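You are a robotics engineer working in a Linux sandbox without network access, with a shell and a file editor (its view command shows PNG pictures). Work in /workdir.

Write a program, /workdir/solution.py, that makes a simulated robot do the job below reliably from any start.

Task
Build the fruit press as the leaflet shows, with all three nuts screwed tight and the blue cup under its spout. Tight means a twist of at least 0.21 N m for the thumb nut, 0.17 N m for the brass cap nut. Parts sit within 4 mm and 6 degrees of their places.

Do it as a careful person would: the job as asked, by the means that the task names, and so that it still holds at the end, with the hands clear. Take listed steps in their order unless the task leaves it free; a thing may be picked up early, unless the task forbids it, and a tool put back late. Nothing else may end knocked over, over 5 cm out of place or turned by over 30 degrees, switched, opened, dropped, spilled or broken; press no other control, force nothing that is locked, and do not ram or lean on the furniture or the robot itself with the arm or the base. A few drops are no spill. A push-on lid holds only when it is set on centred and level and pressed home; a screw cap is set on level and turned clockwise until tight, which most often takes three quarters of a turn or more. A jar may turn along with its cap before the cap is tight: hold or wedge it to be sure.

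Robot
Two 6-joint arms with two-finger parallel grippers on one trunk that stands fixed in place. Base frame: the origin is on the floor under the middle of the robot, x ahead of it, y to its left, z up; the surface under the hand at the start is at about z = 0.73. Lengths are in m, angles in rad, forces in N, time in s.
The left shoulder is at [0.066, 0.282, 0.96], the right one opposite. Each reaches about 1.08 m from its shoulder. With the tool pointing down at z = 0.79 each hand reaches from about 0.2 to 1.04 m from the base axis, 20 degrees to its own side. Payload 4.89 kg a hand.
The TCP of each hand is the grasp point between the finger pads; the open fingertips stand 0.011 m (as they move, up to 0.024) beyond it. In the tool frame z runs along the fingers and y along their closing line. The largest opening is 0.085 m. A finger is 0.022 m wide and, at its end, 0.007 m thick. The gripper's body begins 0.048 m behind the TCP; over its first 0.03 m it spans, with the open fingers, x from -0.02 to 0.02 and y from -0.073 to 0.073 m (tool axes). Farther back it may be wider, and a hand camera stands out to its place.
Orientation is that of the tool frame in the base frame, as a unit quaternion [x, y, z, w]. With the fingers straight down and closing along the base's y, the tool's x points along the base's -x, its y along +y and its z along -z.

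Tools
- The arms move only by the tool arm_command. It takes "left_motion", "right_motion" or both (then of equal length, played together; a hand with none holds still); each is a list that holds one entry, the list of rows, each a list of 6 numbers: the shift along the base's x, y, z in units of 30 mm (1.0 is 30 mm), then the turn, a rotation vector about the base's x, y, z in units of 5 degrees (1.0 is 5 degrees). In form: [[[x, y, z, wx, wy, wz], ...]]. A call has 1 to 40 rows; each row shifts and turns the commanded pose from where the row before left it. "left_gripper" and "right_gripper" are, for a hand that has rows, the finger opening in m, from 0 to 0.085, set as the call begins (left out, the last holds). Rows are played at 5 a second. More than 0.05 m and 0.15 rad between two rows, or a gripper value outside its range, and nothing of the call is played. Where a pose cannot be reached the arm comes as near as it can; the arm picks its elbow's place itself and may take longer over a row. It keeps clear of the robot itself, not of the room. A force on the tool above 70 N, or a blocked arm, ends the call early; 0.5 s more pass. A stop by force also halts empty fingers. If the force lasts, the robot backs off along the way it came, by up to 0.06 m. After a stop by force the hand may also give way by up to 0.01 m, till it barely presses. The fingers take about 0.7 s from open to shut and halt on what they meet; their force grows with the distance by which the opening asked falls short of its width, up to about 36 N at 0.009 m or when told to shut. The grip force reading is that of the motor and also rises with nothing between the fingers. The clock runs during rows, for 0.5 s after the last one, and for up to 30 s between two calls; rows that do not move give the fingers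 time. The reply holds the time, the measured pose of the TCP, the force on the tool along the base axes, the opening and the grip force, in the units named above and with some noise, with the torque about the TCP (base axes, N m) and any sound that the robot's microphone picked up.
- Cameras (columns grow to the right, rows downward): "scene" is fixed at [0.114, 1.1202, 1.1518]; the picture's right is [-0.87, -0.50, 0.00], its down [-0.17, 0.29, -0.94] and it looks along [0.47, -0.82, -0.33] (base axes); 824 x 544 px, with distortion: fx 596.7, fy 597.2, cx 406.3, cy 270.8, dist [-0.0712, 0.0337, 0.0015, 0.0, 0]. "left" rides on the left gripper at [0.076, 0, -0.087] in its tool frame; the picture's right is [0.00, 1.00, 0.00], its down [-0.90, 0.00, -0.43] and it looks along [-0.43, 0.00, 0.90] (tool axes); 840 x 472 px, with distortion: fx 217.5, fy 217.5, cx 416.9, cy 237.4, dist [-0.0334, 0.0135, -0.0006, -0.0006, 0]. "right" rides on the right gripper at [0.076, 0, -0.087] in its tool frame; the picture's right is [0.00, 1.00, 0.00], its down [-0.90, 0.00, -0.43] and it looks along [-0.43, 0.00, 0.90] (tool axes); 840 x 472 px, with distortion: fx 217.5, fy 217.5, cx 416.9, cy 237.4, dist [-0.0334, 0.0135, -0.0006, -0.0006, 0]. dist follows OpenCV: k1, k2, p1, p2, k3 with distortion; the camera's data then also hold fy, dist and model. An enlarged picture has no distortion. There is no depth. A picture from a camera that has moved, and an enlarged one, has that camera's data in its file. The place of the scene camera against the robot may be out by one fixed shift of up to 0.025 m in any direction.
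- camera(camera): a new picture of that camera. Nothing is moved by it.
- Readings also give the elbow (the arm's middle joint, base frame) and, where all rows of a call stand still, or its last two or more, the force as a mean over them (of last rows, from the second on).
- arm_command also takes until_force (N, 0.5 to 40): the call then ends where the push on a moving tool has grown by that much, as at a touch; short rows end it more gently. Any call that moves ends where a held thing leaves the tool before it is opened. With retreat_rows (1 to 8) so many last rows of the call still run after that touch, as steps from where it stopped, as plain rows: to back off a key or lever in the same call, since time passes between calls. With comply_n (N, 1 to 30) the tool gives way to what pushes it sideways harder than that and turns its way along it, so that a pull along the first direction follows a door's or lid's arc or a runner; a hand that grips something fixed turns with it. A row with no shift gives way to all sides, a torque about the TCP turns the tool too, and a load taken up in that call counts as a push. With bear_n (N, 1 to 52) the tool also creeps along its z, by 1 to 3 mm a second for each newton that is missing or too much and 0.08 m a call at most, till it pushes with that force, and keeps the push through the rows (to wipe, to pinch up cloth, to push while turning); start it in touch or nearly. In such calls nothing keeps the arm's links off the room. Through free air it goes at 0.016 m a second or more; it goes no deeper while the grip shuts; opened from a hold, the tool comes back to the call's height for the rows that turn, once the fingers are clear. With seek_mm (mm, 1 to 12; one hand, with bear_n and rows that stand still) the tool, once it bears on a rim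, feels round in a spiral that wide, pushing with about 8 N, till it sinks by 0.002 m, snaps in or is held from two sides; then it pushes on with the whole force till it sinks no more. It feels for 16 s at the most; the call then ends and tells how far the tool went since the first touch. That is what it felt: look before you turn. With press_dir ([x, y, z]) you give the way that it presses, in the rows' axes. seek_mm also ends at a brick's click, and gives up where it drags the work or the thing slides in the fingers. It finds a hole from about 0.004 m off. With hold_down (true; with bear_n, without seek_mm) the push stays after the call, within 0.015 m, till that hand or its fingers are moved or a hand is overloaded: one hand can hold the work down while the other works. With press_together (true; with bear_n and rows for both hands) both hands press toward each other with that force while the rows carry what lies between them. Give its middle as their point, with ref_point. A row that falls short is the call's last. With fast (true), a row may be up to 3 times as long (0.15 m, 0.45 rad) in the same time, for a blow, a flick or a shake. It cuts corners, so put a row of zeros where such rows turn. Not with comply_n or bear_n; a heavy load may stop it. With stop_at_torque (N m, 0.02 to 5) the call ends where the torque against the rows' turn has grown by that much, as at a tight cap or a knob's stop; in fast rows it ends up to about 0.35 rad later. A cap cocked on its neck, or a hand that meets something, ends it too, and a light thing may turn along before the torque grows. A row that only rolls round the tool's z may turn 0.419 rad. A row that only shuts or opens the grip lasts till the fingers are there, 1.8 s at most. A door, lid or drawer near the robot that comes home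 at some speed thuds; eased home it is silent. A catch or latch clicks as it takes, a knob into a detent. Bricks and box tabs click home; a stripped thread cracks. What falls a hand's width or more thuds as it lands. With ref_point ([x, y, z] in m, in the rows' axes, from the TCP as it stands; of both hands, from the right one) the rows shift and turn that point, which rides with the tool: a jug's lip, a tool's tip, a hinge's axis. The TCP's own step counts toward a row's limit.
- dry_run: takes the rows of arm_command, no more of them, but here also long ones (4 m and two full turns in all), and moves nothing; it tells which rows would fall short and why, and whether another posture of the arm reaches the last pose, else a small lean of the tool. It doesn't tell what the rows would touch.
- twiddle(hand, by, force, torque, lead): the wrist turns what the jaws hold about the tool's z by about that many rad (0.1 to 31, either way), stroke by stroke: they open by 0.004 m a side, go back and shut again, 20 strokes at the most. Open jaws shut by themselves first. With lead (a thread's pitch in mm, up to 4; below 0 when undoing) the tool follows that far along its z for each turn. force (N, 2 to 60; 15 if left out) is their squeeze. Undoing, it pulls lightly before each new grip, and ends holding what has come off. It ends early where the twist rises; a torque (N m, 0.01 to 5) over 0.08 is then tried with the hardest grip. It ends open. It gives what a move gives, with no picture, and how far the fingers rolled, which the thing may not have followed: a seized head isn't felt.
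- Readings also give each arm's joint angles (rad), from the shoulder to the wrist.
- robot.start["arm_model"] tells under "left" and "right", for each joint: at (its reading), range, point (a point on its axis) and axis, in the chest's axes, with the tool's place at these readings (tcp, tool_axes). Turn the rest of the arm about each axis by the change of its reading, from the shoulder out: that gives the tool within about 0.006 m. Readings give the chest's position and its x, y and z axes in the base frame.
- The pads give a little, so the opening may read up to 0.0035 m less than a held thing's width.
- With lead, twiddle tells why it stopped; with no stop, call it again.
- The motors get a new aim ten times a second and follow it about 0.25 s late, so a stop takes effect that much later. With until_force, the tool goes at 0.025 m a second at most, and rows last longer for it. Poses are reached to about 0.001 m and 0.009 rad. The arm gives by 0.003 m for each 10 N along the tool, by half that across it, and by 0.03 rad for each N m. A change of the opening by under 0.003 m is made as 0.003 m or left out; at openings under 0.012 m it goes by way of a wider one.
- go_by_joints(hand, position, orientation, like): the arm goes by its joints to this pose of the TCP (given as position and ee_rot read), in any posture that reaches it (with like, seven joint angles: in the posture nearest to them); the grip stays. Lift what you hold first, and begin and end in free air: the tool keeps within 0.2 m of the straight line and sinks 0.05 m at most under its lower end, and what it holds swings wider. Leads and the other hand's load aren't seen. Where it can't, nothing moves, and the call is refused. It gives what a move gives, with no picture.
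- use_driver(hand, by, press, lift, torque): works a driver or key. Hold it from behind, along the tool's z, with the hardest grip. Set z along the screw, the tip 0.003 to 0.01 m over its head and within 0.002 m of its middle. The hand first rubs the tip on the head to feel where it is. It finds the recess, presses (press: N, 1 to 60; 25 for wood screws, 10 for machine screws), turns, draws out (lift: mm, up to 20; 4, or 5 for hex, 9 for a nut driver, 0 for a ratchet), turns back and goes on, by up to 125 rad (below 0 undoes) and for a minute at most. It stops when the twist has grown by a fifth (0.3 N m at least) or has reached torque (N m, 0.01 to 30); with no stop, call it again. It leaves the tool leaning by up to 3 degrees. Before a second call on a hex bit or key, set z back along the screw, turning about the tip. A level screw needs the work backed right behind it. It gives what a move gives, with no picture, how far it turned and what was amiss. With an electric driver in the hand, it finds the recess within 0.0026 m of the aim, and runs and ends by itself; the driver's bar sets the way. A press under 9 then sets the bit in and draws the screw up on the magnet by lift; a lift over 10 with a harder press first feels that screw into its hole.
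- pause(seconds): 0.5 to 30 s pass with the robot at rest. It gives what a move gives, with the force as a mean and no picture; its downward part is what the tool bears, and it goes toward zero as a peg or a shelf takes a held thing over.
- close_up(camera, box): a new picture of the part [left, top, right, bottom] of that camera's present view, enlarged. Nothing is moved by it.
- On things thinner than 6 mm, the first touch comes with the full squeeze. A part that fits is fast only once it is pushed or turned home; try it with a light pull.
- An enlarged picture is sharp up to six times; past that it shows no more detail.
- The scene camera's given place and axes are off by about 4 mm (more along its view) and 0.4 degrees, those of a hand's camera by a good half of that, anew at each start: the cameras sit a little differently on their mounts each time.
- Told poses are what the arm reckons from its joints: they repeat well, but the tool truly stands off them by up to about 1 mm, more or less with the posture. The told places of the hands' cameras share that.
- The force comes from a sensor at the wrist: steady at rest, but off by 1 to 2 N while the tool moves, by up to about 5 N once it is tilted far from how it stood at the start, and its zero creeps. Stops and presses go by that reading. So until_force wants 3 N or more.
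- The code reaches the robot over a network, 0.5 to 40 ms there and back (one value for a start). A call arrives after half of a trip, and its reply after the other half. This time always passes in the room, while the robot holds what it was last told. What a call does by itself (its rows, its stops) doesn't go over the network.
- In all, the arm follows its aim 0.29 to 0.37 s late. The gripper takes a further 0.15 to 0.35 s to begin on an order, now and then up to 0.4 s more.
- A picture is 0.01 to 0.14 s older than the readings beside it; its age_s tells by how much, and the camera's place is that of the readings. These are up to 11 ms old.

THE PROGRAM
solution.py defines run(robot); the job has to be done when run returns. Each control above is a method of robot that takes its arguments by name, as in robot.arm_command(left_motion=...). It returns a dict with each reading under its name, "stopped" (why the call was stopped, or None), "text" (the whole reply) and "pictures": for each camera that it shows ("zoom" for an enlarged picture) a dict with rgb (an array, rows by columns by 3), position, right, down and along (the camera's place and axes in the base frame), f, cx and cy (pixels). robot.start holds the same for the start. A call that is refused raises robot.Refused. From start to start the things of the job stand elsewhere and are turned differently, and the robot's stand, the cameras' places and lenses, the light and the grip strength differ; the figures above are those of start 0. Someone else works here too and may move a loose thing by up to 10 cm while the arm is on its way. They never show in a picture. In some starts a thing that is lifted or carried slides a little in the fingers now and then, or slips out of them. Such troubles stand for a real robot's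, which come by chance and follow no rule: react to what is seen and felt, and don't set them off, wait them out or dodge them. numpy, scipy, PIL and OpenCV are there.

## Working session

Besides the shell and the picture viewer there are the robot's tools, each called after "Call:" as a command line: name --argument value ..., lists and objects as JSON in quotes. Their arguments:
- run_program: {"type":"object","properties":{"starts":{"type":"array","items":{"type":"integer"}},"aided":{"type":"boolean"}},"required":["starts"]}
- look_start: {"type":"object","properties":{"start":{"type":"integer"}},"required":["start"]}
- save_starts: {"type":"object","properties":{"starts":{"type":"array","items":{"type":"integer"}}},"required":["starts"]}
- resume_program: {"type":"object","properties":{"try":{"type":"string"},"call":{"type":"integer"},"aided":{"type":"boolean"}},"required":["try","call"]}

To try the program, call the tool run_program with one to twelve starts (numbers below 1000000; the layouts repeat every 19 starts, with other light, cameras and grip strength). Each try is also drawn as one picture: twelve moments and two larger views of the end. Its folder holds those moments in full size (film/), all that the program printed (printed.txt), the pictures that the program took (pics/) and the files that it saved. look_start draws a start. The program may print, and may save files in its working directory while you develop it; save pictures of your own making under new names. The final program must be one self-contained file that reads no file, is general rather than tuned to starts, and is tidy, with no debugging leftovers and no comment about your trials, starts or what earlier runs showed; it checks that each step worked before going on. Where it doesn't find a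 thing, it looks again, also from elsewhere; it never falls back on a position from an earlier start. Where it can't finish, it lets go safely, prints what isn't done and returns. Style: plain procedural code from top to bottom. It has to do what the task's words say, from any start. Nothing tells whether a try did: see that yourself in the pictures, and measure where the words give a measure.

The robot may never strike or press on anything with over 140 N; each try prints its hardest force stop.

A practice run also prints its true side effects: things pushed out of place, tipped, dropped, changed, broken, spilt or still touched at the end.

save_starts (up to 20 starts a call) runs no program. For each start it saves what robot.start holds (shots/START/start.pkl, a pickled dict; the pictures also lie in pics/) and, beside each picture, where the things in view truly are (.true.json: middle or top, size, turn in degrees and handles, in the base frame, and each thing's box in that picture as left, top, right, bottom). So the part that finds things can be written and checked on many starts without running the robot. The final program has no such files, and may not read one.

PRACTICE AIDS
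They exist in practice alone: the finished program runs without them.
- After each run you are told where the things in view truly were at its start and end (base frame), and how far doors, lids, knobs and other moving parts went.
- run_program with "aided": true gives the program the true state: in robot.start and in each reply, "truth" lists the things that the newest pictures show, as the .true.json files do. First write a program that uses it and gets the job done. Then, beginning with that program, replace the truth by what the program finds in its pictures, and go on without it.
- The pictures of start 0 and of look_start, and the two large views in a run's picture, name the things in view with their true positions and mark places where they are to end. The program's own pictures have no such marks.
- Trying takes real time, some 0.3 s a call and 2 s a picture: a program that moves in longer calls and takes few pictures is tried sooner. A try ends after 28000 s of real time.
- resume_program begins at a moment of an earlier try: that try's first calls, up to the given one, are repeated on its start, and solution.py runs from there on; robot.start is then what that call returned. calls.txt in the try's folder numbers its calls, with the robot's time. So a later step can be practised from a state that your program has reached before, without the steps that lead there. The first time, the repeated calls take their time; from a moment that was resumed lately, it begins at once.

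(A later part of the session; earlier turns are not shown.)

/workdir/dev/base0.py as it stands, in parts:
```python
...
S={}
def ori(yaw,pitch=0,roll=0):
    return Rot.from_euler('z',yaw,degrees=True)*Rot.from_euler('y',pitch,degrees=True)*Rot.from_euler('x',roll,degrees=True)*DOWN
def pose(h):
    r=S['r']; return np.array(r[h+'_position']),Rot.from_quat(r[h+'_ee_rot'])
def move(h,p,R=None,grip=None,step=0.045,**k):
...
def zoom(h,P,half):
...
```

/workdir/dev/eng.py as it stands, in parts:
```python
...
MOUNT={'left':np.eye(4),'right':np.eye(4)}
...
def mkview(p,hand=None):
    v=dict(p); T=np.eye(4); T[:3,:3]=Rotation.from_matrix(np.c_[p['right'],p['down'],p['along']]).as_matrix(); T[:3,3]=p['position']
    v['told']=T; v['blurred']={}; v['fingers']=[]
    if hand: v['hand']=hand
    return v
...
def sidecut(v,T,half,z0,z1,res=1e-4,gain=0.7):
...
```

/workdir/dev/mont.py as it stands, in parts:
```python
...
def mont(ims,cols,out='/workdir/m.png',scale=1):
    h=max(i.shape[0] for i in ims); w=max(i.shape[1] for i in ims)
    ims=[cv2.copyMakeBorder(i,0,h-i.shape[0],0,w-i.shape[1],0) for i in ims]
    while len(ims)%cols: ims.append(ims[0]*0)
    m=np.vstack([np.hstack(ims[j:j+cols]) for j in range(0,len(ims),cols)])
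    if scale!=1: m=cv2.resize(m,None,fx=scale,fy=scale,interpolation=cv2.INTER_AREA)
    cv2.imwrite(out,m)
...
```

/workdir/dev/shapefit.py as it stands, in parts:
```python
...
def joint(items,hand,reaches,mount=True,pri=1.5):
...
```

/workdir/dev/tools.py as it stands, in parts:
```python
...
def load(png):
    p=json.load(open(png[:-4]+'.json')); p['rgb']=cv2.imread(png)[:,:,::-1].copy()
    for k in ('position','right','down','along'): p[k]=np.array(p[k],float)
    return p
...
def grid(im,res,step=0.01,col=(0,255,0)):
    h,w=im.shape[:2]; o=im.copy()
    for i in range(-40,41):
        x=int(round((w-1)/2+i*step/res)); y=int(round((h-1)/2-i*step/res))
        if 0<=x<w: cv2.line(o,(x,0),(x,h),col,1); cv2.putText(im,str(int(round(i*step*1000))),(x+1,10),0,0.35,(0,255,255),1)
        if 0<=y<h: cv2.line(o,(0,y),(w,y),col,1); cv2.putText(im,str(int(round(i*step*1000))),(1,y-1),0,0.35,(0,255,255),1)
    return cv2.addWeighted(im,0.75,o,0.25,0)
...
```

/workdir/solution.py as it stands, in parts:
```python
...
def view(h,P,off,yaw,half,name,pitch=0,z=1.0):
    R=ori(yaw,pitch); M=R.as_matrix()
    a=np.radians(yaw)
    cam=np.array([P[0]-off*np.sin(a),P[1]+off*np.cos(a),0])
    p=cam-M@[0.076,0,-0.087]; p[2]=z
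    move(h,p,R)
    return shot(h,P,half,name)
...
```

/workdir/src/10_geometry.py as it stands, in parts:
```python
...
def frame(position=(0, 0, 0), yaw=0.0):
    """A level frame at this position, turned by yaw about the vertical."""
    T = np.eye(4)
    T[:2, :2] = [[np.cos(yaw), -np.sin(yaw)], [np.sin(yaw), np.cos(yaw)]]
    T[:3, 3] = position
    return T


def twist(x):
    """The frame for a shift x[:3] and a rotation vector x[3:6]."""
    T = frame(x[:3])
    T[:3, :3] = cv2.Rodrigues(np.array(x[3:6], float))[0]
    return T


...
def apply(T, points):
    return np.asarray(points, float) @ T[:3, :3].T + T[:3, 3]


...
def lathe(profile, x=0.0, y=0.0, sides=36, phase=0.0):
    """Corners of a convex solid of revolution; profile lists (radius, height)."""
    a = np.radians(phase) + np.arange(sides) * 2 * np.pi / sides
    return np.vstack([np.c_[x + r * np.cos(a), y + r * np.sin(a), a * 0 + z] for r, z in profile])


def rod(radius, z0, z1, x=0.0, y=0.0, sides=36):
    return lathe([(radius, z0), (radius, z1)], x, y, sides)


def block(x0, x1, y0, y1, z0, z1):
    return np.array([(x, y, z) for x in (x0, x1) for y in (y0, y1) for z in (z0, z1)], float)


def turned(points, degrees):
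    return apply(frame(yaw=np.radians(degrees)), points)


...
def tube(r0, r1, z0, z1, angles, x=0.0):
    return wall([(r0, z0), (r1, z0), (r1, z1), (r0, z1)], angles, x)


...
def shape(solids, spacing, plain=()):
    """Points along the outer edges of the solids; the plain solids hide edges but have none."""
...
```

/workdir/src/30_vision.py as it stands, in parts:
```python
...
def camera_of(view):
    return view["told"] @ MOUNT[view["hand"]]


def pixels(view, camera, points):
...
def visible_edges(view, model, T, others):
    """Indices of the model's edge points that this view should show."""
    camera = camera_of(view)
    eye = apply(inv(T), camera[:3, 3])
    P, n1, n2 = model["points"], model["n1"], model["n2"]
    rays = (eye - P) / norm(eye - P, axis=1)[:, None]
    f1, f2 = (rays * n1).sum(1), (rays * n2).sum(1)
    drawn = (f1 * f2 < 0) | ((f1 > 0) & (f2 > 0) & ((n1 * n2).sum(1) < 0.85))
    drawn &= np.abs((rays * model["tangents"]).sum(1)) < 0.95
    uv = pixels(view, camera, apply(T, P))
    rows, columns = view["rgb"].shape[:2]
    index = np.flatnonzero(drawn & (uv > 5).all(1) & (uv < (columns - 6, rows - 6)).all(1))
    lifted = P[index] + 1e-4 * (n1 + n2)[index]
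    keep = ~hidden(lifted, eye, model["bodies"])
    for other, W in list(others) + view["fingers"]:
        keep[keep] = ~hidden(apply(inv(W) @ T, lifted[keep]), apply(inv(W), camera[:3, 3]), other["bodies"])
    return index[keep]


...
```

View /workdir/m.png

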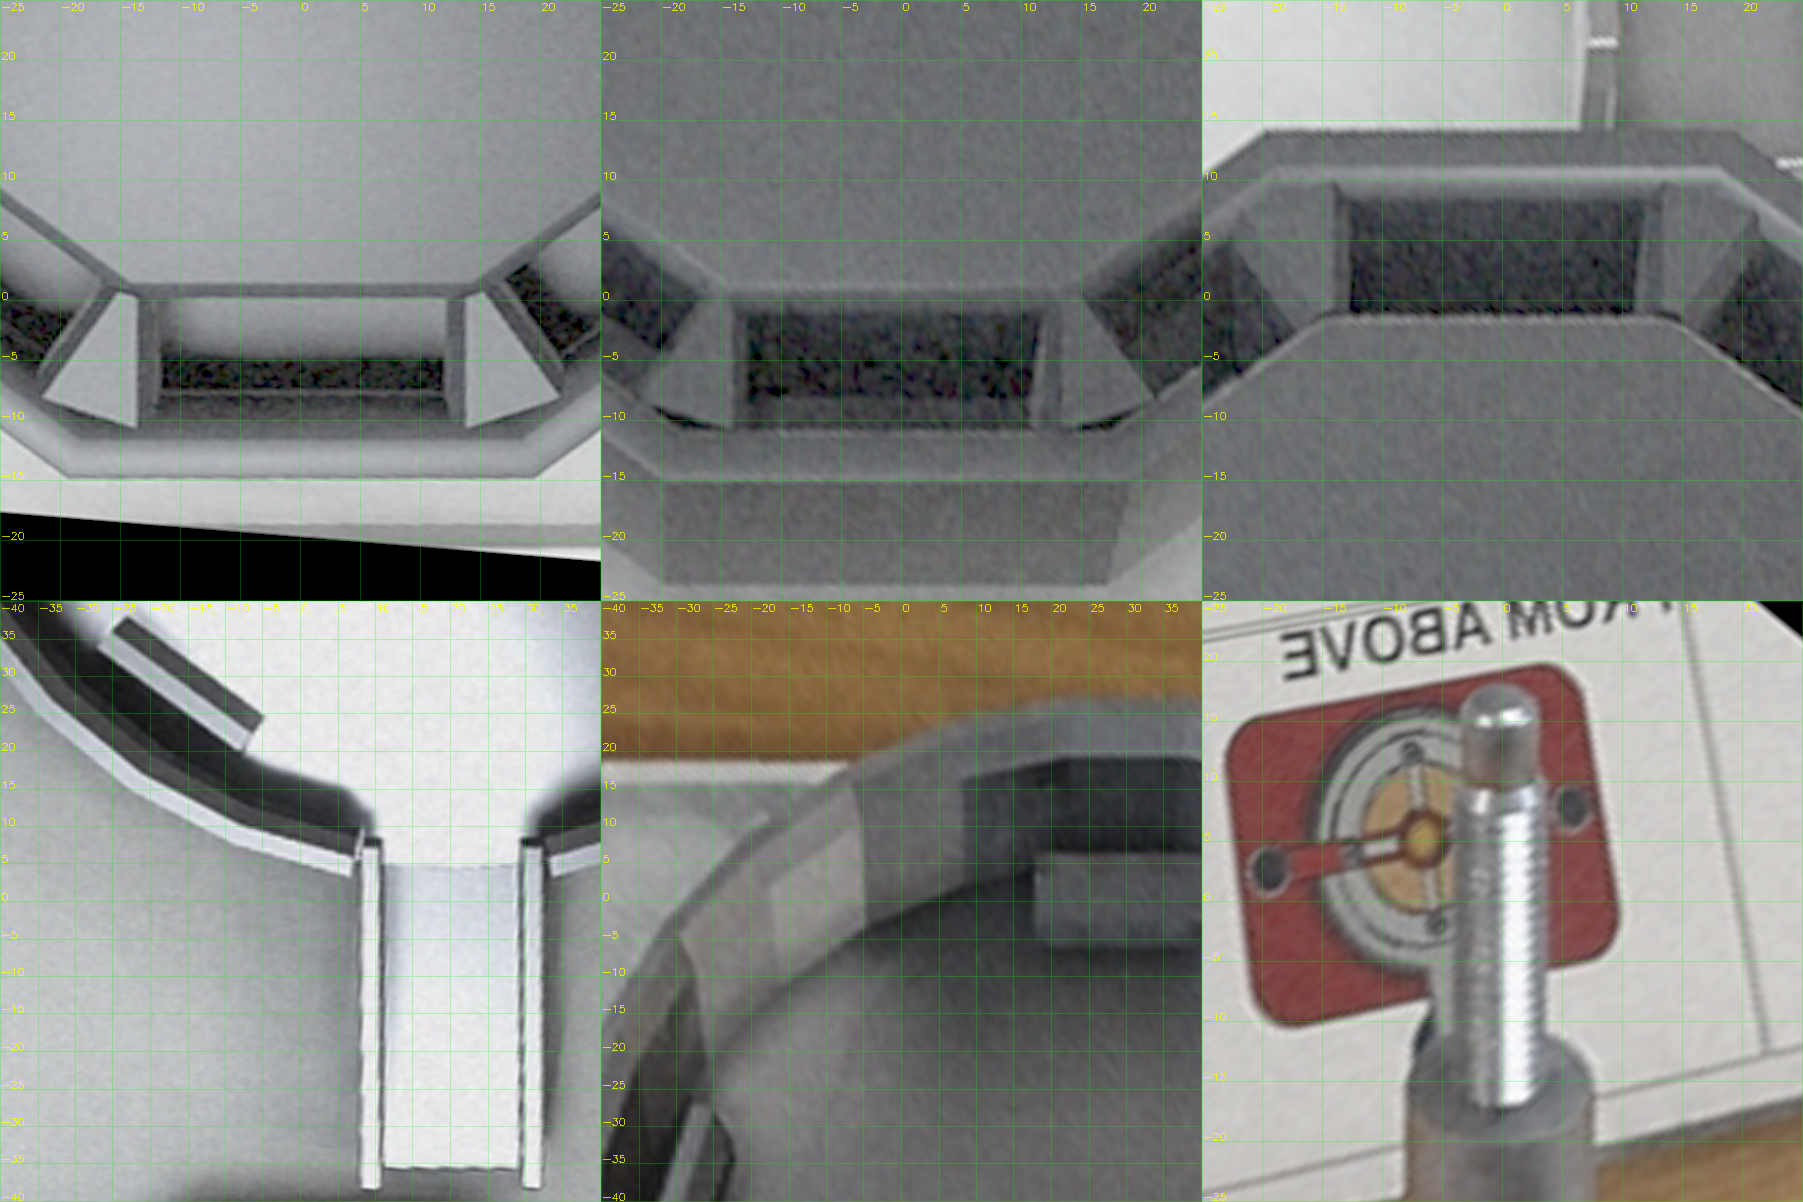

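```bash
cd /workdir/dev; python3 - <<'E'
s=open('../src/30_vision.py').read()
s=s.replace("""    uv = pixels(view, camera, apply(T, P))
    rows, columns = view["rgb"].shape[:2]
""","""    drawn &= apply(T, P)[:, 2] > TRAY_Z + 0.003
    uv = pixels(view, camera, apply(T, P))
    rows, columns = view["rgb"].shape[:2]
""")
open('../src/30_vision.py','w').write(s)
s=open('eng.py').read().replace("MOUNT={","TRAY_Z=0.735\nMOUNT={"); open('eng.py','w').write(s)
E
python3 fitL.py | tail -7; cat > fitR.py <<'E'
from shapefit import *
D=[mkview(d) for d in pickle.load(open('/workdir/dev/D17.pkl','rb'))]
def V(*n): return [d for d in D[:48] if d['name'] in n and d['hand']=='right']
A=lambda n,a=0,b=360:np.linspace(a,b,n+1)
def stave(p):
    w,t,c=p['w'],p['t'],p['c']
    return [np.vstack([block(-w,w,-t,t,0,88-p['ch']),block(-w+c,w-c,-t+c,t-c,0,88)])],[block(-15,15,-8,8,0,20)]
def bar(p):
    s=[block(-95,95,-p['w'],p['w'],p['b0'],p['b1']),rod(p['rh'],0,p['hh']),rod(p['rs'],p['hh'],p['c0']),rod(p['rc'],p['c0'],p['c1']),lathe([(p['q'],p['c1']),(p['q'],p['q1'])],sides=4),rod(p['rt'],p['q1'],p['zt'])]
    for sx in(-1,1): s+=tube(p['ri'],p['re'],0,p['he'],A(24),sx*p['px'])
    return s,[]
def wheel(p):
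    s=tube(p['ri'],p['ro'],0,p['h'],A(4))
    for k in range(4):
        ball=lathe([(p['rb']*np.cos(a),p['zb']+p['rb']*np.sin(a)) for a in np.radians([-65,-25,25,65])],p['L'],sides=12)
        sp=rod(p['rs'],14,45,sides=12)[:,[2,1,0]]+(0,0,p['zb'])
        s+=[turned(ball,90*k),turned(sp,90*k)]
    return s,[]
def thumb(p): return [rod(p['r'],p['z0'],p['h']),rod(p['rn'],0,p['z0'])],[]
def brass(p): return [lathe([(p['r'],0),(p['r'],p['z1']),(p['rt'],p['h'])])],[]
def it(fn,par,T,views,sp,fixed=(),yaw=1): return dict(fn=fn,par=par,free=[k for k in par if k not in fixed],T=T,views=views,spacing=sp,yaw=yaw)
r=np.radians
def locate(j,uv,z):
    v=D[j]; c=camera_of(v); d=c[:3,:3]@[(uv[0]-v['cx'])/v['f'],(uv[1]-v['cy'])/v['f'],1]; return c[:3,3]+d*(z-c[2,3])/d[2]
im=D[34]['rgb'].astype(int); m=(im.max(2)<70).astype(np.uint8); n,l,st,ce=cv2.connectedComponentsWithStats(m)
c=[locate(34,ce[k],0.755) for k in range(1,n) if st[k,4]>4000]; 
m=((im[...,0]>1.0*im[...,1])&(im[...,1]>2.6*im[...,2])&(im[...,1]>60)).astype(np.uint8); n,l,st,ce=cv2.connectedComponentsWithStats(m); b=locate(34,ce[1+st[1:,4].argmax()],0.755); print(c,b)
c=[x for x in c if x[0]>0.51]
items=[it(stave,dict(w=12,t=4.5,c=1,ch=2),frame((x,y,0.735),r(-90)),V('staves'),3) for x in (0.42,0.49) for y in(-0.009,-0.065)]+[
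 it(bar,dict(w=9,b0=4,b1=22,rh=17,hh=26,rs=8,c0=70,rc=12,c1=75,q=8,q1=95,rt=3,zt=110,ri=4.5,re=13,he=22,px=106),frame((0.683,-0.065,0.735),r(-90)),V('bar')+[D[49]],3),
 it(wheel,dict(ri=8,ro=18.5,h=16,rb=8,zb=8,L=49,rs=4.5),frame((0.584,0.02,0.735),r(-90)),V('wheel')+[D[49]],3),
 it(brass,dict(r=11,z1=19,rt=8,h=23),frame((b[0],b[1],0.735)),V('nuts')+[D[49],D[50]],2,yaw=0)]+[it(thumb,dict(r=13,z0=6,h=20,rn=8),frame((x[0],x[1],0.735)),V('nuts'),2,yaw=0) for x in c]
fr=[i['free'] for i in items]
for i in items: i['free']=[]
joint(items,'right',[0.006,0.004,0.002])
for i,f in zip(items,fr): i['free']=f
joint(items,'right',[0.004,0.003,0.002,0.002,0.001,0.001])
def sd(j,T,half,z0,z1,res=1e-4): return grid(sidecut(D[j],T,half,z0,z1,res,.6),res,0.005)
th=[(i['m'],i['T']) for i in items]
mont([sd(49,items[4]['T'],0.03,0.06,0.12),sd(49,items[4]['T'],0.03,0.0,0.06),sd(49,items[4]['T']@frame((0.106,0,0)),0.03,-0.015,0.045),sd(50,items[5]['T']@frame((0.0,0,0)),0.03,-0.015,0.045),
 sd(50,items[6]['T'],0.03,-0.015,0.045),sd(50,max(items[7:],key=lambda i:i['T'][1,3])['T'],0.03,-0.015,0.045)],3)
E
python3 fitR.py | tail -11
```

```text
mount [-1.91 -0.83  2.72] [ 3.36 -1.81  1.65]
stand [0.5299 0.2504 0.73  ] -91.6 {'cr': 28.96, 'z0': 59.55, 'z1': 69.24, 'hx': 127.43, 'hy': 89.47, 'ri': 77.66, 'ro': 86.29, 'zr': 79.56, 'gap': 10.89, 'px': 105.73, 'rc': 11.88, 'zc': 77.98, 'rp': 7.91, 'zp': 199.9, 'rs': 3.2} [0.71, 0.7, 0.7, 0.67, 0.68, 0.46, 0.36, 0.0, 0.0, 0.72, 0.73, 0.7]
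floor [0.4344 0.6634 0.735 ] -85.51 {'ao': 59.77, 'a1': 59.77, 'a2': 55.67, 'ai': 43.78, 'hi': 20.87} [0.79, 0.35, 0.79, 0.47]
hoop [0.5211 0.4936 0.735 ] -0.0 {'ri': 45.39, 'ro': 61.36, 'zi': 17.25} [0.68, 0.55, 0.69, 0.55]
pan [0.6265 0.6585 0.735 ] -85.57 {'ri': 75.3, 'ro': 75.3, 'g': 9.38, 'w0': 9.76, 'w1': 12.37, 'tip': 120.0, 'dz': 2.52, 's0': -0.0, 's1': 13.08, 'lw': 12.04, 'l0': 59.9, 'l1': 66.31, 'lh': 11.93} [0.67, 0.47, 0.69, 0.71]
plunger [0.6632 0.4979 0.735 ] -0.0 {'r': 42.52, 'h': 15.76, 'rs': 16.0, 'hs': 88.02, 'rc': 11.85} [0.61, 0.63, 0.6, 0.69]
cup [0.4052 0.4867 0.735 ] 0.0 {'r0': 25.0, 'r1': 28.9, 't': 3.27} [0.86, 0.52, 0.72, 0.86]
thumb [ 0.5366 -0.078   0.735 ] 0.0 {} [0.4, 0.22, 0.41, 0.26]
mount [ 0.88  2.17 -6.22] [-3.48 -0.61 -2.15]
stave [ 0.4188 -0.0089  0.735 ] -90.16 {'w': 11.94, 't': 4.49, 'c': -0.02, 'ch': 0.9} [0.49, 0.7, 0.5, 0.62]
stave [ 0.4188 -0.0648  0.735 ] -89.97 {'w': 12.01, 't': 4.57, 'c': 0.04, 'ch': 1.22} [0.57, 0.83, 0.57, 0.72]
stave [ 0.4884 -0.0089  0.735 ] -89.78 {'w': 12.03, 't': 4.25, 'c': -0.03, 'ch': 0.79} [0.59, 0.6, 0.55, 0.62]
stave [ 0.4887 -0.0649  0.735 ] -89.87 {'w': 12.06, 't': 4.62, 'c': 0.05, 'ch': 1.4} [0.71, 0.8, 0.67, 0.83]
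bar [ 0.6839 -0.065   0.735 ] -90.0 {'w': 8.85, 'b0': 4.53, 'b1': 17.66, 'rh': 17.81, 'hh': 28.3, 'rs': 7.47, 'c0': 68.84, 'rc': 10.99, 'c1': 72.86, 'q': 7.44, 'q1': 93.63, 'rt': 2.95, 'zt': 110.17, 'ri': 4.54, 're': 13.86, 'he': 20.57, 'px': 106.38} [0.8, 0.69, 0.8, 0.74, 0.57]
wheel [0.5839 0.0197 0.735 ] -89.99 {'ri': 8.1, 'ro': 18.86, 'h': 16.7, 'rb': 8.85, 'zb': 8.68, 'L': 50.07, 'rs': 4.39} [0.64, 0.65, 0.63, 0.56, 0.61]
brass [ 0.5989 -0.1251  0.735 ] 0.0 {'r': 12.13, 'z1': 16.75, 'rt': 8.54, 'h': 20.9} [0.67, 0.58, 0.62, 0.6, 0.63, 0.65]
thumb [ 0.5326 -0.1629  0.735 ] 0.0 {'r': 13.88, 'z0': 6.5, 'h': 20.92, 'rn': 8.0} [0.37, 0.36, 0.39, 0.48]
thumb [ 0.5374 -0.0774  0.735 ] 0.0 {'r': 13.79, 'z0': 5.35, 'h': 20.77, 'rn': 8.0} [0.39, 0.55, 0.41, 0.42]
```

View /workdir/m.png

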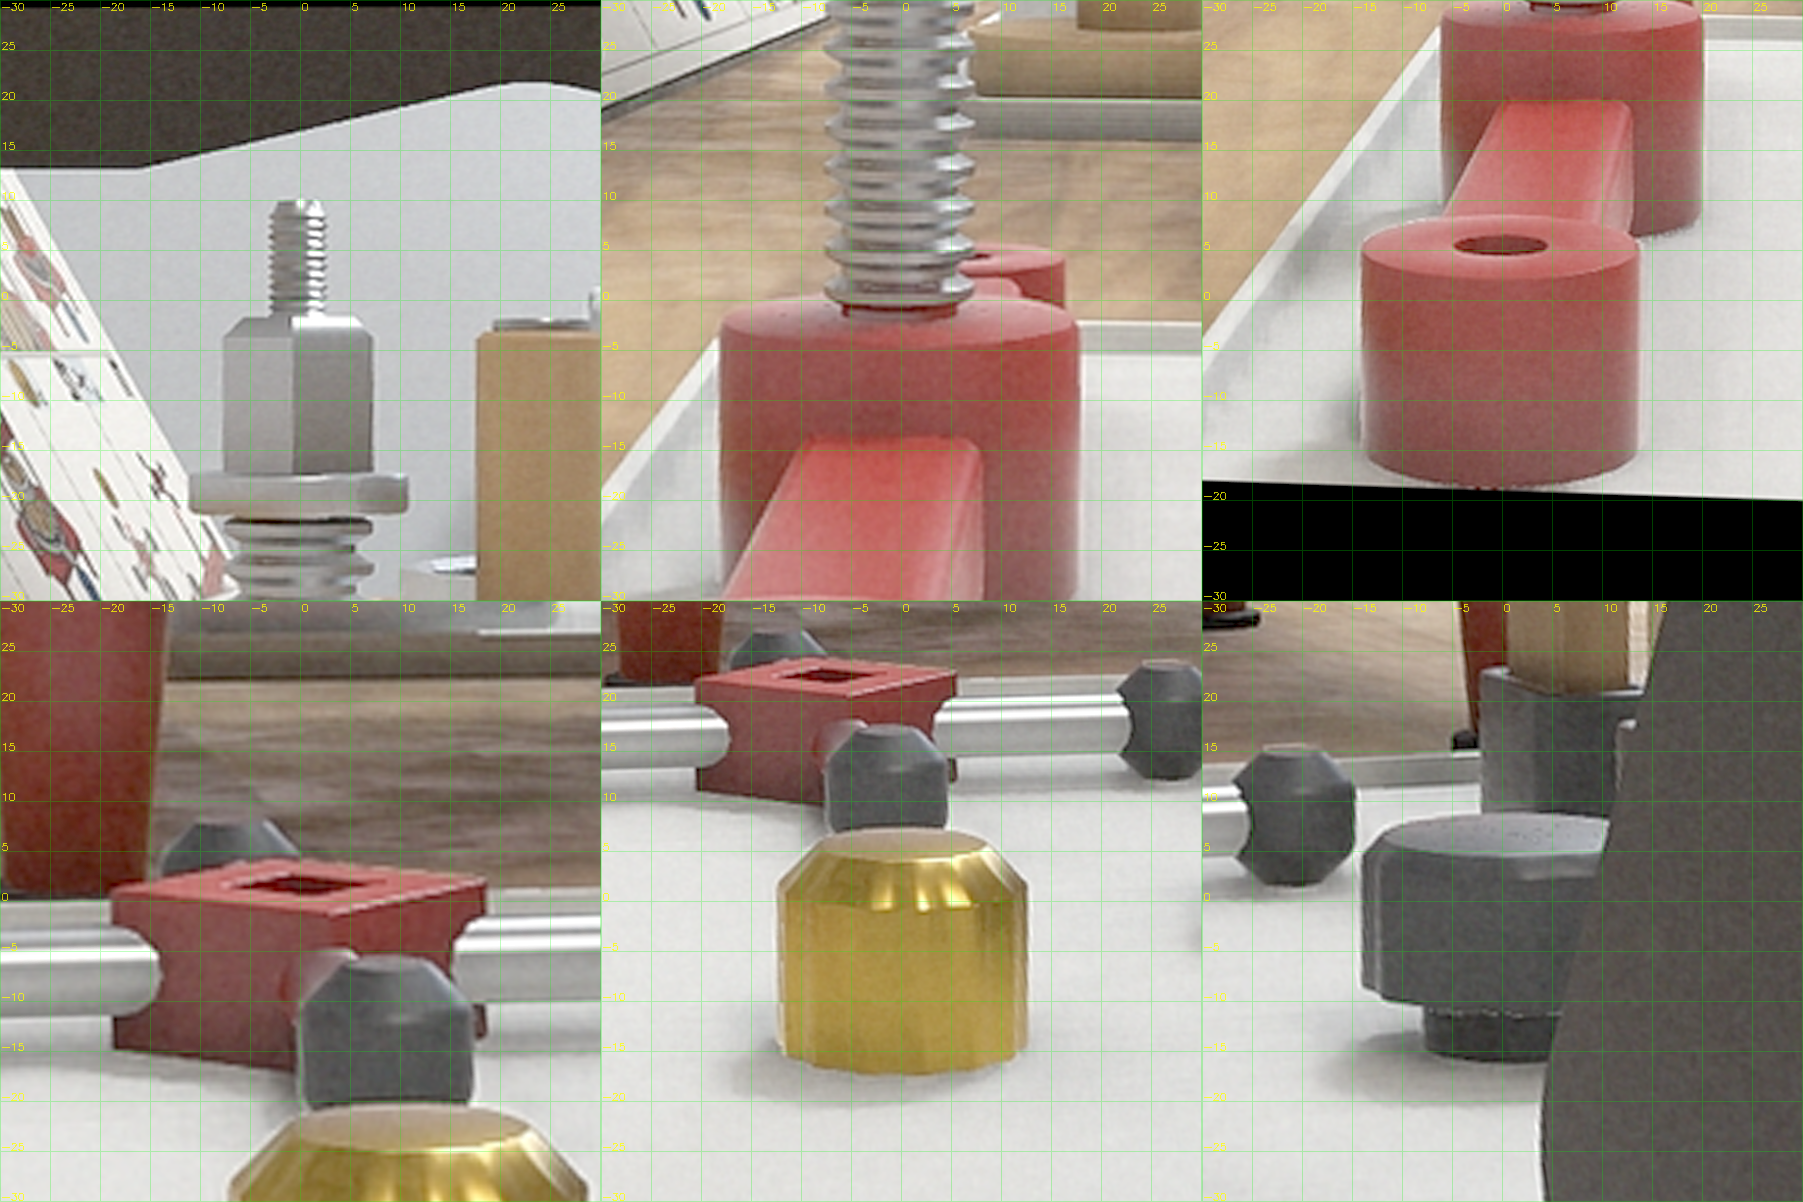

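```bash
cd /workdir; cat dev/base0.py > solution.py; cat >> solution.py <<'E'
def shot(h,P,half,name):
    z=zoom(h,P,half); z['tcp']=pose('left')[0]; z['hand']=h; z['name']=name; z['w']=S['r']['left_width']
    S['D'].append(z)
def raw(rows,grip=None,**k):
    p0,R0=pose('left')
    a={} if grip is None else {'left_gripper':grip}
    r=S['robot'].arm_command(left_motion=[[[x/30 for x in w[:3]]+[x/5 for x in w[3:]] for w in rows]],**a,**k); S['r']=r
    p1,R1=pose('left'); print(rows[0],len(rows),grip,k,'d',np.round((p1-p0)*1000,1),np.round((R1*R0.inv()).as_rotvec()*1000,0),'p',p1,'F',r['left_wrist_force'],r['left_width'],r['left_gripper_force'],r['stopped'],r['time'])
    return r
def run(robot):
    import sys; sys.stdout=open('log.txt','w')
    S['robot']=robot; S['r']=robot.start; S['D']=[]
    Z=[0]*6
    move('left',[0.5,0.5,1.1],ori(0))
    move('left',[0.42,0.38,0.9],ori(0))
    for i in range(2): raw([Z])
    for i in range(4): raw([[0.3,0,0,0,0,0],Z])
    for i in range(3): raw([[0,-0.3,0,0,0,0],Z])
    for i in range(3): raw([[0,0,0,0.2,0,0],Z])
    for i in range(2): raw([[1,0,0,0,0,0],Z]);raw([[-1,0,0,0,0,0],Z])
    move('left',[0.375,0.30,0.95],ori(0))
    move('right',[0.55,-0.05,1.0],ori(0))
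    move('right',[0.42,0.03,0.95],ori(90,-50))
    shot('right',[0.375,0.30,1.02],110,'side')
    move('left',[0.375,0.30,0.95],ori(90))
    for w in (0.085,0.03,0.0):
        raw([Z],w); raw([Z]); shot('right',[0.375,0.30,1.0],90,'front'); shot('left',pose('left')[0],200,'own')
    move('right',[0.55,-0.05,1.0],ori(0))
    move('left',[0.38,0.25,0.78],ori(90))
    r=raw([[0,0,-10,0,0,0]]*5,until_force=5); print(r['text'])
    raw([Z]*3)
    raw([[0,0,10,0,0,0],Z])
    r=raw([[0,0,-1,0,0,0]]*20,until_force=4)
    raw([Z]*3)
    raw([[0,0,10,0,0,0],Z],0.03)
    r=raw([[0,0,-1,0,0,0]]*20,until_force=4)
    raw([[0,0,10,0,0,0],Z],0.085)
    r=raw([[0,0,-1,0,0,0]]*30,until_force=4)
    raw([[0,0,10,0,0,0],Z],0.0)
    raw([[0,0,10,0,0,0],Z],0.0)
    r=raw([Z]*10,bear_n=8); print(r['text'][:200])
    raw([[0,0,10,0,0,0],Z],0.0)
    print(robot.dry_run(left_motion=[[[10,-20,0,0,0,0]]])['text'][:600])
    pickle.dump(S['D'],open('D.pkl','wb'))
    sys.stdout.flush()
E
```

```text
(no output)
```

Call:
run_program --starts '[17]'

```text
start 17: the program ran to its end; ended at 67 s after 51 calls; force stops 0; side effects: none; picture: runs/007_start17/film.png
truly, at the start (base frame, m): fruit press stand middle [0.53, 0.25, 0.846], turned -92.0 degrees; tasting cup middle [0.406, 0.487, 0.762], turned -6.0 degrees; juice pan middle [0.606, 0.657, 0.746], turned -86.0 degrees; basket floor middle [0.435, 0.663, 0.745], turned -86.0 degrees; wooden stave middle [0.42, 0.047, 0.779], turned -90.0 degrees; wooden stave middle [0.42, -0.009, 0.779], turned -90.0 degrees; wooden stave middle [0.42, -0.065, 0.779], turned -90.0 degrees; wooden stave middle [0.42, -0.121, 0.779], turned -90.0 degrees; wooden stave middle [0.42, -0.177, 0.779], turned -90.0 degrees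; wooden stave middle [0.49, 0.047, 0.779], turned -90.0 degrees; wooden stave middle [0.49, -0.009, 0.779], turned -90.0 degrees; wooden stave middle [0.49, -0.065, 0.779], turned -90.0 degrees; wooden stave middle [0.49, -0.121, 0.779], turned -90.0 degrees; wooden stave middle [0.49, -0.177, 0.779], turned -90.0 degrees; basket hoop middle [0.521, 0.494, 0.745], turned -86.0 degrees; press plunger middle [0.664, 0.498, 0.78], turned -86.0 degrees
truly, at the end (base frame, m): fruit press stand middle [0.536, 0.25, 0.846], turned -91.0 degrees; tasting cup middle [0.406, 0.487, 0.762], turned -6.0 degrees; juice pan middle [0.606, 0.657, 0.746], turned -86.0 degrees; basket floor middle [0.435, 0.663, 0.745], turned -86.0 degrees; wooden stave middle [0.42, 0.047, 0.779], turned -90.0 degrees; wooden stave middle [0.42, -0.009, 0.779], turned -90.0 degrees; wooden stave middle [0.42, -0.065, 0.779], turned -90.0 degrees; wooden stave middle [0.42, -0.121, 0.779], turned -90.0 degrees; wooden stave middle [0.42, -0.177, 0.779], turned -90.0 degrees; wooden stave middle [0.49, 0.047, 0.779], turned -90.0 degrees; wooden stave middle [0.49, -0.009, 0.779], turned -90.0 degrees; wooden stave middle [0.49, -0.065, 0.779], turned -90.0 degrees; wooden stave middle [0.49, -0.121, 0.779], turned -90.0 degrees; wooden stave middle [0.49, -0.177, 0.779], turned -90.0 degrees; basket hoop middle [0.521, 0.494, 0.745], turned -86.0 degrees; press plunger middle [0.664, 0.498, 0.78], turned -86.0 degrees
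```

```bash
cd /workdir; R=$(ls -d runs/* | tail -1); grep -v -E '^(zoom|right_|chest|left_(ee|el|jo))' $R/log.txt | cut -c1-250; python3 - $R <<'E'
import sys; sys.path.insert(0,'/workdir/dev')
from eng import *
D=[mkview(d) for d in pickle.load(open(sys.argv[1]+'/D.pkl','rb'))]
MOUNT['right']=twist([0.00088,0.00217,-0.00622,-0.00348,-0.00061,-0.00215])
ims=[grid(sidecut(d,frame(d['tcp']),0.12,-0.04,0.28,0.0004,0.6),0.0004,0.02) for d in D if d['hand']=='right']
mont([ims[0],ims[1],ims[3]],3)
E
```

```text
move left [0.5 0.5 1.1] err [-0.2  0.3  0.2] [-2.  0.  0.] None [] 2.1 1.18
move left [0.42 0.38 0.9 ] err [ 0.6 -0.4 -0.6] [0. 0. 0.] None [] 4.2 1.14
[0, 0, 0, 0, 0, 0] 1 None {} d [0.  0.1 0.1] [0. 0. 0.] p [0.4206 0.3797 0.8995] F [0.2, 0.3, 0.4] 0.0852 0.0 None 5.1
[0, 0, 0, 0, 0, 0] 1 None {} d [ 0.   0.  -0.1] [0. 0. 0.] p [0.4206 0.3797 0.8994] F [0.4, 0.0, 0.3] 0.0852 0.0 None 6.0
[0.3, 0, 0, 0, 0, 0] 2 None {} d [0. 0. 0.] [0. 0. 0.] p [0.4206 0.3797 0.8994] F [0.2, 0.2, 0.3] 0.0852 0.1 None 7.0
[0.3, 0, 0, 0, 0, 0] 2 None {} d [0. 0. 0.] [0. 0. 0.] p [0.4206 0.3797 0.8994] F [0.3, 0.3, 0.2] 0.0852 0.0 None 8.1
[0.3, 0, 0, 0, 0, 0] 2 None {} d [0. 0. 0.] [0. 0. 0.] p [0.4206 0.3797 0.8994] F [0.4, 0.2, 0.2] 0.0852 0.1 None 9.2
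[0.3, 0, 0, 0, 0, 0] 2 None {} d [0.7 0.8 0.4] [0. 0. 0.] p [0.4213 0.3805 0.8998] F [0.1, 0.0, 0.0] 0.0852 0.0 None 10.3
[0, -0.3, 0, 0, 0, 0] 2 None {} d [ 0.  -0.1  0. ] [0. 0. 0.] p [0.4213 0.3804 0.8998] F [0.0, 0.0, 0.0] 0.0852 0.0 None 11.4
[0, -0.3, 0, 0, 0, 0] 2 None {} d [ 0.7 -1.1 -0.1] [0. 0. 0.] p [0.422  0.3793 0.8997] F [0.1, 0.0, 0.0] 0.0852 0.1 None 12.4
[0, -0.3, 0, 0, 0, 0] 2 None {} d [0. 0. 0.] [0. 0. 0.] p [0.422  0.3793 0.8997] F [0.0, 0.2, 0.1] 0.0852 0.0 None 13.5
[0, 0, 0, 0.2, 0, 0] 2 None {} d [0. 0. 0.] [0. 0. 0.] p [0.422  0.3793 0.8997] F [0.1, -0.1, 0.2] 0.0852 0.0 None 14.6
[0, 0, 0, 0.2, 0, 0] 2 None {} d [-0.7 -0.1  0. ] [8. 4. 0.] p [0.4213 0.3792 0.8997] F [0.1, 0.0, -0.2] 0.0852 0.0 None 15.7
[0, 0, 0, 0.2, 0, 0] 2 None {} d [0.1 0.  0.1] [0. 0. 0.] p [0.4214 0.3792 0.8998] F [0.1, 0.1, 0.2] 0.0852 0.1 None 16.8
[1, 0, 0, 0, 0, 0] 2 None {} d [0.9 0.4 0. ] [0. 0. 0.] p [0.4223 0.3796 0.8998] F [-0.2, -0.1, -0.1] 0.0852 0.1 None 17.9
[-1, 0, 0, 0, 0, 0] 2 None {} d [-0.9 -0.5  0.2] [0. 0. 0.] p [0.4214 0.3791 0.9   ] F [-0.4, -0.2, -0.1] 0.0852 0.0 None 18.9
[1, 0, 0, 0, 0, 0] 2 None {} d [ 1.   0.4 -0.2] [0. 0. 0.] p [0.4224 0.3795 0.8998] F [-0.5, 0.1, -0.2] 0.0852 0.1 None 20.0
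[-1, 0, 0, 0, 0, 0] 2 None {} d [-1.  -0.4  0.1] [0. 0. 0.] p [0.4214 0.3791 0.8999] F [-0.1, 0.1, -0.2] 0.0852 0.1 None 21.1
move left [0.375 0.3   0.95 ] err [ 0.1  0.  -0.5] [ 6. -4.  2.] None [] 22.6 1.27
move right [ 0.55 -0.05  1.  ] err [-0.2  0.3  0.4] [-2.  0.  0.] None [] 24.7 1.17
move right [0.42 0.03 0.95] err [ 0.6  0.  -0.1] [-4.8 -1.3 -0.6] None [] 28.4 2.08
move left [0.375 0.3   0.95 ] err [ 0.1  0.1 -0.4] [ 0.   2.8 -2.8] None [] 31.9 1.83
[0, 0, 0, 0, 0, 0] 1 0.085 {} d [0. 0. 0.] [0. 0. 0.] p [0.3751 0.3001 0.9496] F [-0.1, -0.2, -0.1] 0.0852 0.1 None 32.7
[0, 0, 0, 0, 0, 0] 1 None {} d [-0.1  0.   0. ] [0. 0. 0.] p [0.375  0.3001 0.9496] F [0.1, -0.4, 0.0] 0.0852 0.1 None 33.6
[0, 0, 0, 0, 0, 0] 1 0.03 {} d [0.1 0.  0. ] [0. 0. 0.] p [0.3751 0.3001 0.9496] F [0.1, -0.2, 0.0] 0.03 0.1 None 35.4
[0, 0, 0, 0, 0, 0] 1 None {} d [-0.1  0.   0. ] [0. 0. 0.] p [0.375  0.3001 0.9496] F [0.0, -0.1, 0.0] 0.03 0.0 None 36.2
[0, 0, 0, 0, 0, 0] 1 0.0 {} d [0. 0. 0.] [0. 0. 0.] p [0.375  0.3001 0.9496] F [0.2, -0.2, 0.1] 0.0 22.3 None 37.8
[0, 0, 0, 0, 0, 0] 1 None {} d [0. 0. 0.] [0. 0. 0.] p [0.375  0.3001 0.9496] F [-0.1, -0.1, 0.1] 0.0 23.0 None 38.6
move right [ 0.55 -0.05  1.  ] err [-1.9 -0.2  0.5] [ 2. -4.  0.] None [] 42.4 2.71
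move left [0.38 0.25 0.78] err [-0.2 -0.8  0.2] [ 0.   2.8 -2.8] None [] 44.1 1.2
[0, 0, -10, 0, 0, 0] 5 None {'until_force': 5} d [  0.5   0.3 -26.4] [0. 0. 0.] p [0.3803 0.2495 0.7538] F [-0.9, -0.8, 0.5] 0.0 22.3 stopped in row 4 (left hand): the force on the tool changed by as much as was asked; the commanded pose now lies on 
time: 46.1
left_position: [0.3803, 0.2495, 0.7538]
left_wrist_force: [-0.9, -0.8, 0.5]
left_wrist_torque: [0.08, -0.09, 0.02]
left_width: 0.0
left_gripper_force: 22.3
left joints allow a turn about the tool's z of: [4.712, -1.222]
stopped in row 4 (left hand): the force on the tool changed by as much as was asked; the commanded pose now lies on the row's line, as far along as the tool got
[0, 0, 0, 0, 0, 0] 3 None {} d [0. 0. 0.] [0. 0. 0.] p [0.3803 0.2495 0.7538] F [-0.8, -0.7, 0.1] 0.0 23.0 None 47.4
[0, 0, 10, 0, 0, 0] 2 None {} d [0.  0.3 9.8] [-0. -3.  0.] p [0.3803 0.2498 0.7636] F [-0.6, -0.2, -0.1] 0.0 22.1 None 48.5
[0, 0, -1, 0, 0, 0] 20 None {'until_force': 4} d [ 0.  -0.1 -9.6] [0. 3. 0.] p [0.3803 0.2497 0.754 ] F [-0.4, -0.2, 0.2] 0.0 22.8 stopped in row 13 (left hand): the force on the tool changed by as much as was asked; the commanded pose now lies on th
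[0, 0, 0, 0, 0, 0] 3 None {} d [0.1 0.  0. ] [0. 0. 0.] p [0.3804 0.2497 0.754 ] F [-0.4, 0.0, 0.2] 0.0 22.6 None 52.8
[0, 0, 10, 0, 0, 0] 2 0.03 {} d [0.  0.  9.9] [  4. -10.  -0.] p [0.3804 0.2497 0.7639] F [-0.4, -0.6, -0.6] 0.03 0.1 None 54.5
[0, 0, -1, 0, 0, 0] 20 None {'until_force': 4} d [  0.1   0.1 -10.4] [0. 0. 0.] p [0.3805 0.2498 0.7535] F [-0.6, -0.7, 0.8] 0.03 0.1 stopped in row 13 (left hand): the force on the tool changed by as much as was asked; the commanded pose now lies on
[0, 0, 10, 0, 0, 0] 2 0.085 {} d [-6.2 -0.3  9.9] [-0. -8. -3.] p [0.3743 0.2495 0.7634] F [-16.5, -1.4, -0.7] 0.0828 0.0 None 59.4
[0, 0, -1, 0, 0, 0] 30 None {'until_force': 4} d [ 0.1  0.  -0.5] [-0. -8. -0.] p [0.3744 0.2495 0.7629] F [0.3, 0.2, -0.6] 0.0852 0.1 stopped in row 4 (left hand): the force on the tool changed by as much as was asked; the commanded pose now lies on
[0, 0, 10, 0, 0, 0] 2 0.0 {} d [-0.1 -0.2  9.8] [-4.  4. -0.] p [0.3743 0.2493 0.7727] F [-0.8, -0.1, -0.5] 0.0 23.5 None 62.4
[0, 0, 10, 0, 0, 0] 2 0.0 {} d [-0.4  0.   9.9] [0. 0. 0.] p [0.3739 0.2493 0.7826] F [0.2, -0.9, -0.5] 0.0 23.9 None 63.5
[0, 0, 0, 0, 0, 0] 10 None {'bear_n': 8} d [  0.7   0.4 -24.2] [0. 0. 0.] p [0.3746 0.2497 0.7584] F [-0.1, 0.2, 0.1] 0.0 22.8 None 66.2
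time: 66.2
left_position: [0.3746, 0.2497, 0.7584]
left_wrist_force: [-0.1, 0.2, 0.1]
left_mean force: [0.14, -0.31, 0.04]
left_wrist_torque: [-0.03, -0.01,
[0, 0, 10, 0, 0, 0] 2 0.0 {} d [-0.3 -0.3 10. ] [0. 0. 0.] p [0.3743 0.2494 0.7684] F [0.0, -0.6, 0.1] 0.0 23.2 None 67.3
left hand would fall short: row 1 (row 1: the arm would meet the other arm; short by 0.394 m and 0.0 rad; no clear posture reaches the last pose from here)
```

View /workdir/m.png

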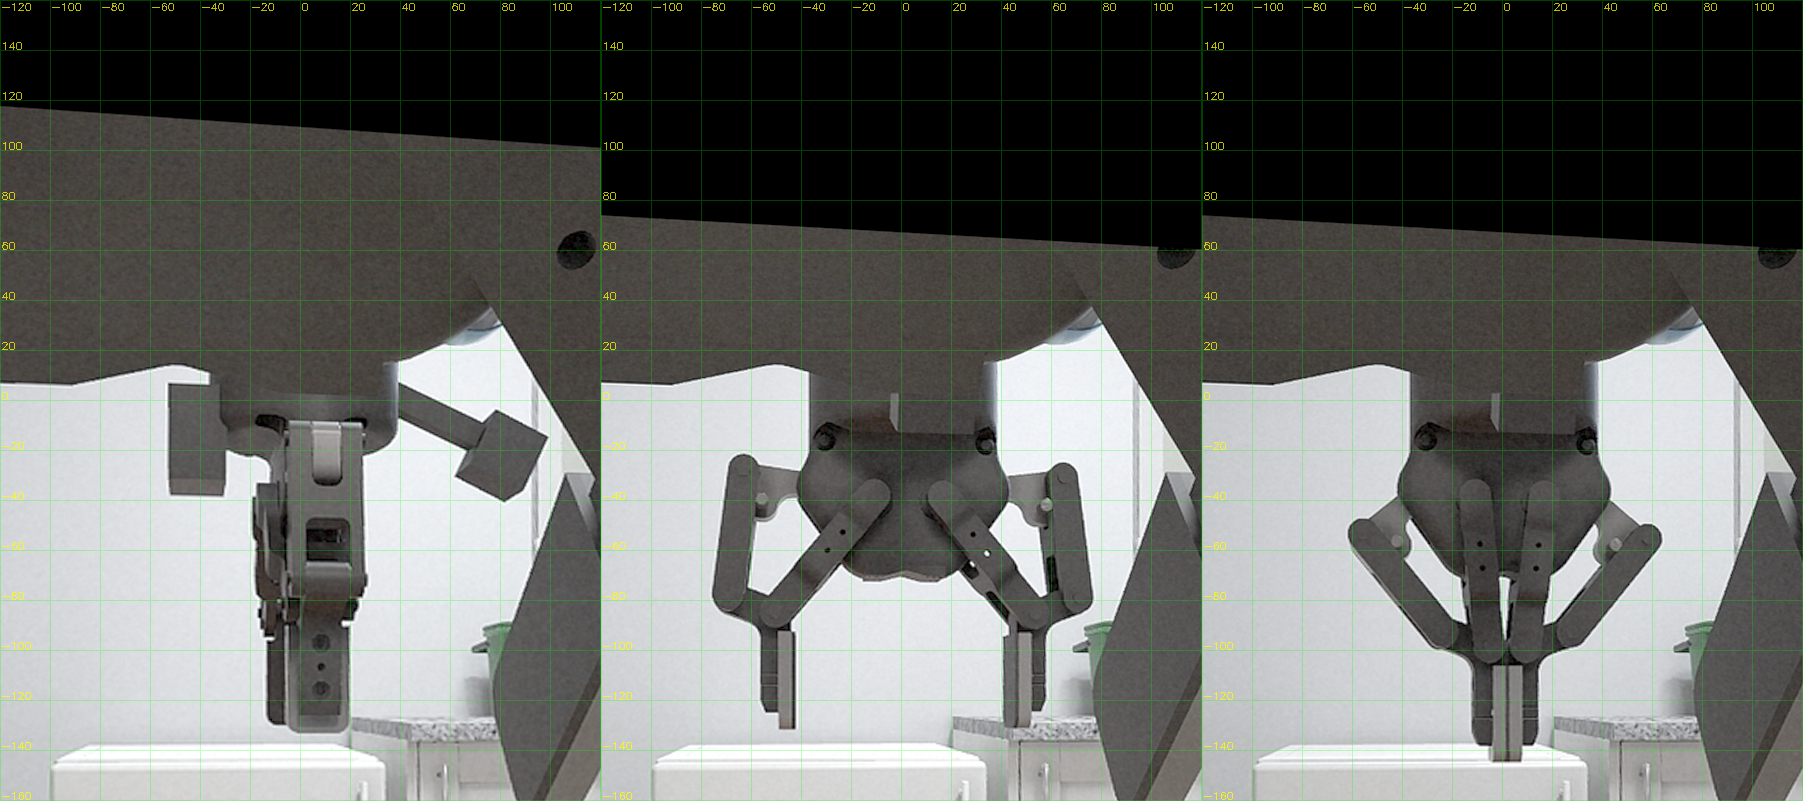

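```bash
cd /workdir; cat dev/base0.py > solution.py; cat >> solution.py <<'E'
def raw(rows,**k):
    r=S['robot'].arm_command(left_motion=[[[x/30 for x in w[:3]]+[x/5 for x in w[3:]] for w in rows]],**k); S['r']=r
    S['c']+=np.sum(rows,0)
    p1,R1=pose('left'); print('c',np.round(S['c'],2),'p',np.round((p1-S['p0'])*1000,1),np.round((R1*S['R0'].inv()).as_rotvec()*1000,0),r['left_joint angles'])
    return r
def run(robot):
    import sys; sys.stdout=open('log.txt','w')
    S['robot']=robot; S['r']=robot.start; S['D']=[]
    Z=[0]*6
    move('left',[0.62,0.2,1.05],ori(0))
    S['p0'],S['R0']=pose('left'); S['c']=np.zeros(6)
    for i in range(14): raw([[0.25,0,0,0,0,0]])
    for i in range(8): raw([[-0.25,0,0,0,0,0]])
    for i in range(12): raw([[0,0.25,0,0,0,0]])
    for i in range(8): raw([[0,0,0,0,0,0.15]])
    for i in range(8): raw([[0,0,0,0,0.15,0]])
    print('far')
    for i in range(4): raw([[0,0,10,0,0,0],[0.25,0,-10,0,0,0],Z])
    for i in range(3): raw([[5,0,0,0,0,0],[-5,0,0,0,0,0],Z])
    for i in range(3): raw([[0,0,-2,0,0,0],Z])
    print('comply')
    for i in range(5): raw([[0.25,0,0,0,0,0]],comply_n=10)
    print('until')
    for i in range(5): raw([[0.25,0,0,0,0,0]],until_force=10)
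    sys.stdout.flush()
E
```

```text
(no output)
```

Call:
run_program --starts '[17]'

```text
start 17: the program ran to its end; ended at 67 s after 71 calls; force stops 0; side effects: none; picture: runs/008_start17/film.png
truly, at the start (base frame, m): fruit press stand middle [0.53, 0.25, 0.846], turned -92.0 degrees; tasting cup middle [0.406, 0.487, 0.762], turned -6.0 degrees; juice pan middle [0.606, 0.657, 0.746], turned -86.0 degrees; basket floor middle [0.435, 0.663, 0.745], turned -86.0 degrees; wooden stave middle [0.42, 0.047, 0.779], turned -90.0 degrees; wooden stave middle [0.42, -0.009, 0.779], turned -90.0 degrees; wooden stave middle [0.42, -0.065, 0.779], turned -90.0 degrees; wooden stave middle [0.42, -0.121, 0.779], turned -90.0 degrees; wooden stave middle [0.42, -0.177, 0.779], turned -90.0 degrees; wooden stave middle [0.49, 0.047, 0.779], turned -90.0 degrees; wooden stave middle [0.49, -0.009, 0.779], turned -90.0 degrees; wooden stave middle [0.49, -0.065, 0.779], turned -90.0 degrees; wooden stave middle [0.49, -0.121, 0.779], turned -90.0 degrees; wooden stave middle [0.49, -0.177, 0.779], turned -90.0 degrees; basket hoop middle [0.521, 0.494, 0.745], turned -86.0 degrees; press plunger middle [0.664, 0.498, 0.78], turned -86.0 degrees
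truly, at the end (base frame, m): fruit press stand middle [0.53, 0.25, 0.846], turned -92.0 degrees; tasting cup middle [0.406, 0.487, 0.762], turned -6.0 degrees; juice pan middle [0.606, 0.657, 0.746], turned -86.0 degrees; basket floor middle [0.435, 0.663, 0.745], turned -86.0 degrees; wooden stave middle [0.42, 0.047, 0.779], turned -90.0 degrees; wooden stave middle [0.42, -0.009, 0.779], turned -90.0 degrees; wooden stave middle [0.42, -0.065, 0.779], turned -90.0 degrees; wooden stave middle [0.42, -0.121, 0.779], turned -90.0 degrees; wooden stave middle [0.42, -0.177, 0.779], turned -90.0 degrees; wooden stave middle [0.49, 0.047, 0.779], turned -90.0 degrees; wooden stave middle [0.49, -0.009, 0.779], turned -90.0 degrees; wooden stave middle [0.49, -0.065, 0.779], turned -90.0 degrees; wooden stave middle [0.49, -0.121, 0.779], turned -90.0 degrees; wooden stave middle [0.49, -0.177, 0.779], turned -90.0 degrees; basket hoop middle [0.521, 0.494, 0.745], turned -86.0 degrees; press plunger middle [0.664, 0.498, 0.78], turned -86.0 degrees
```

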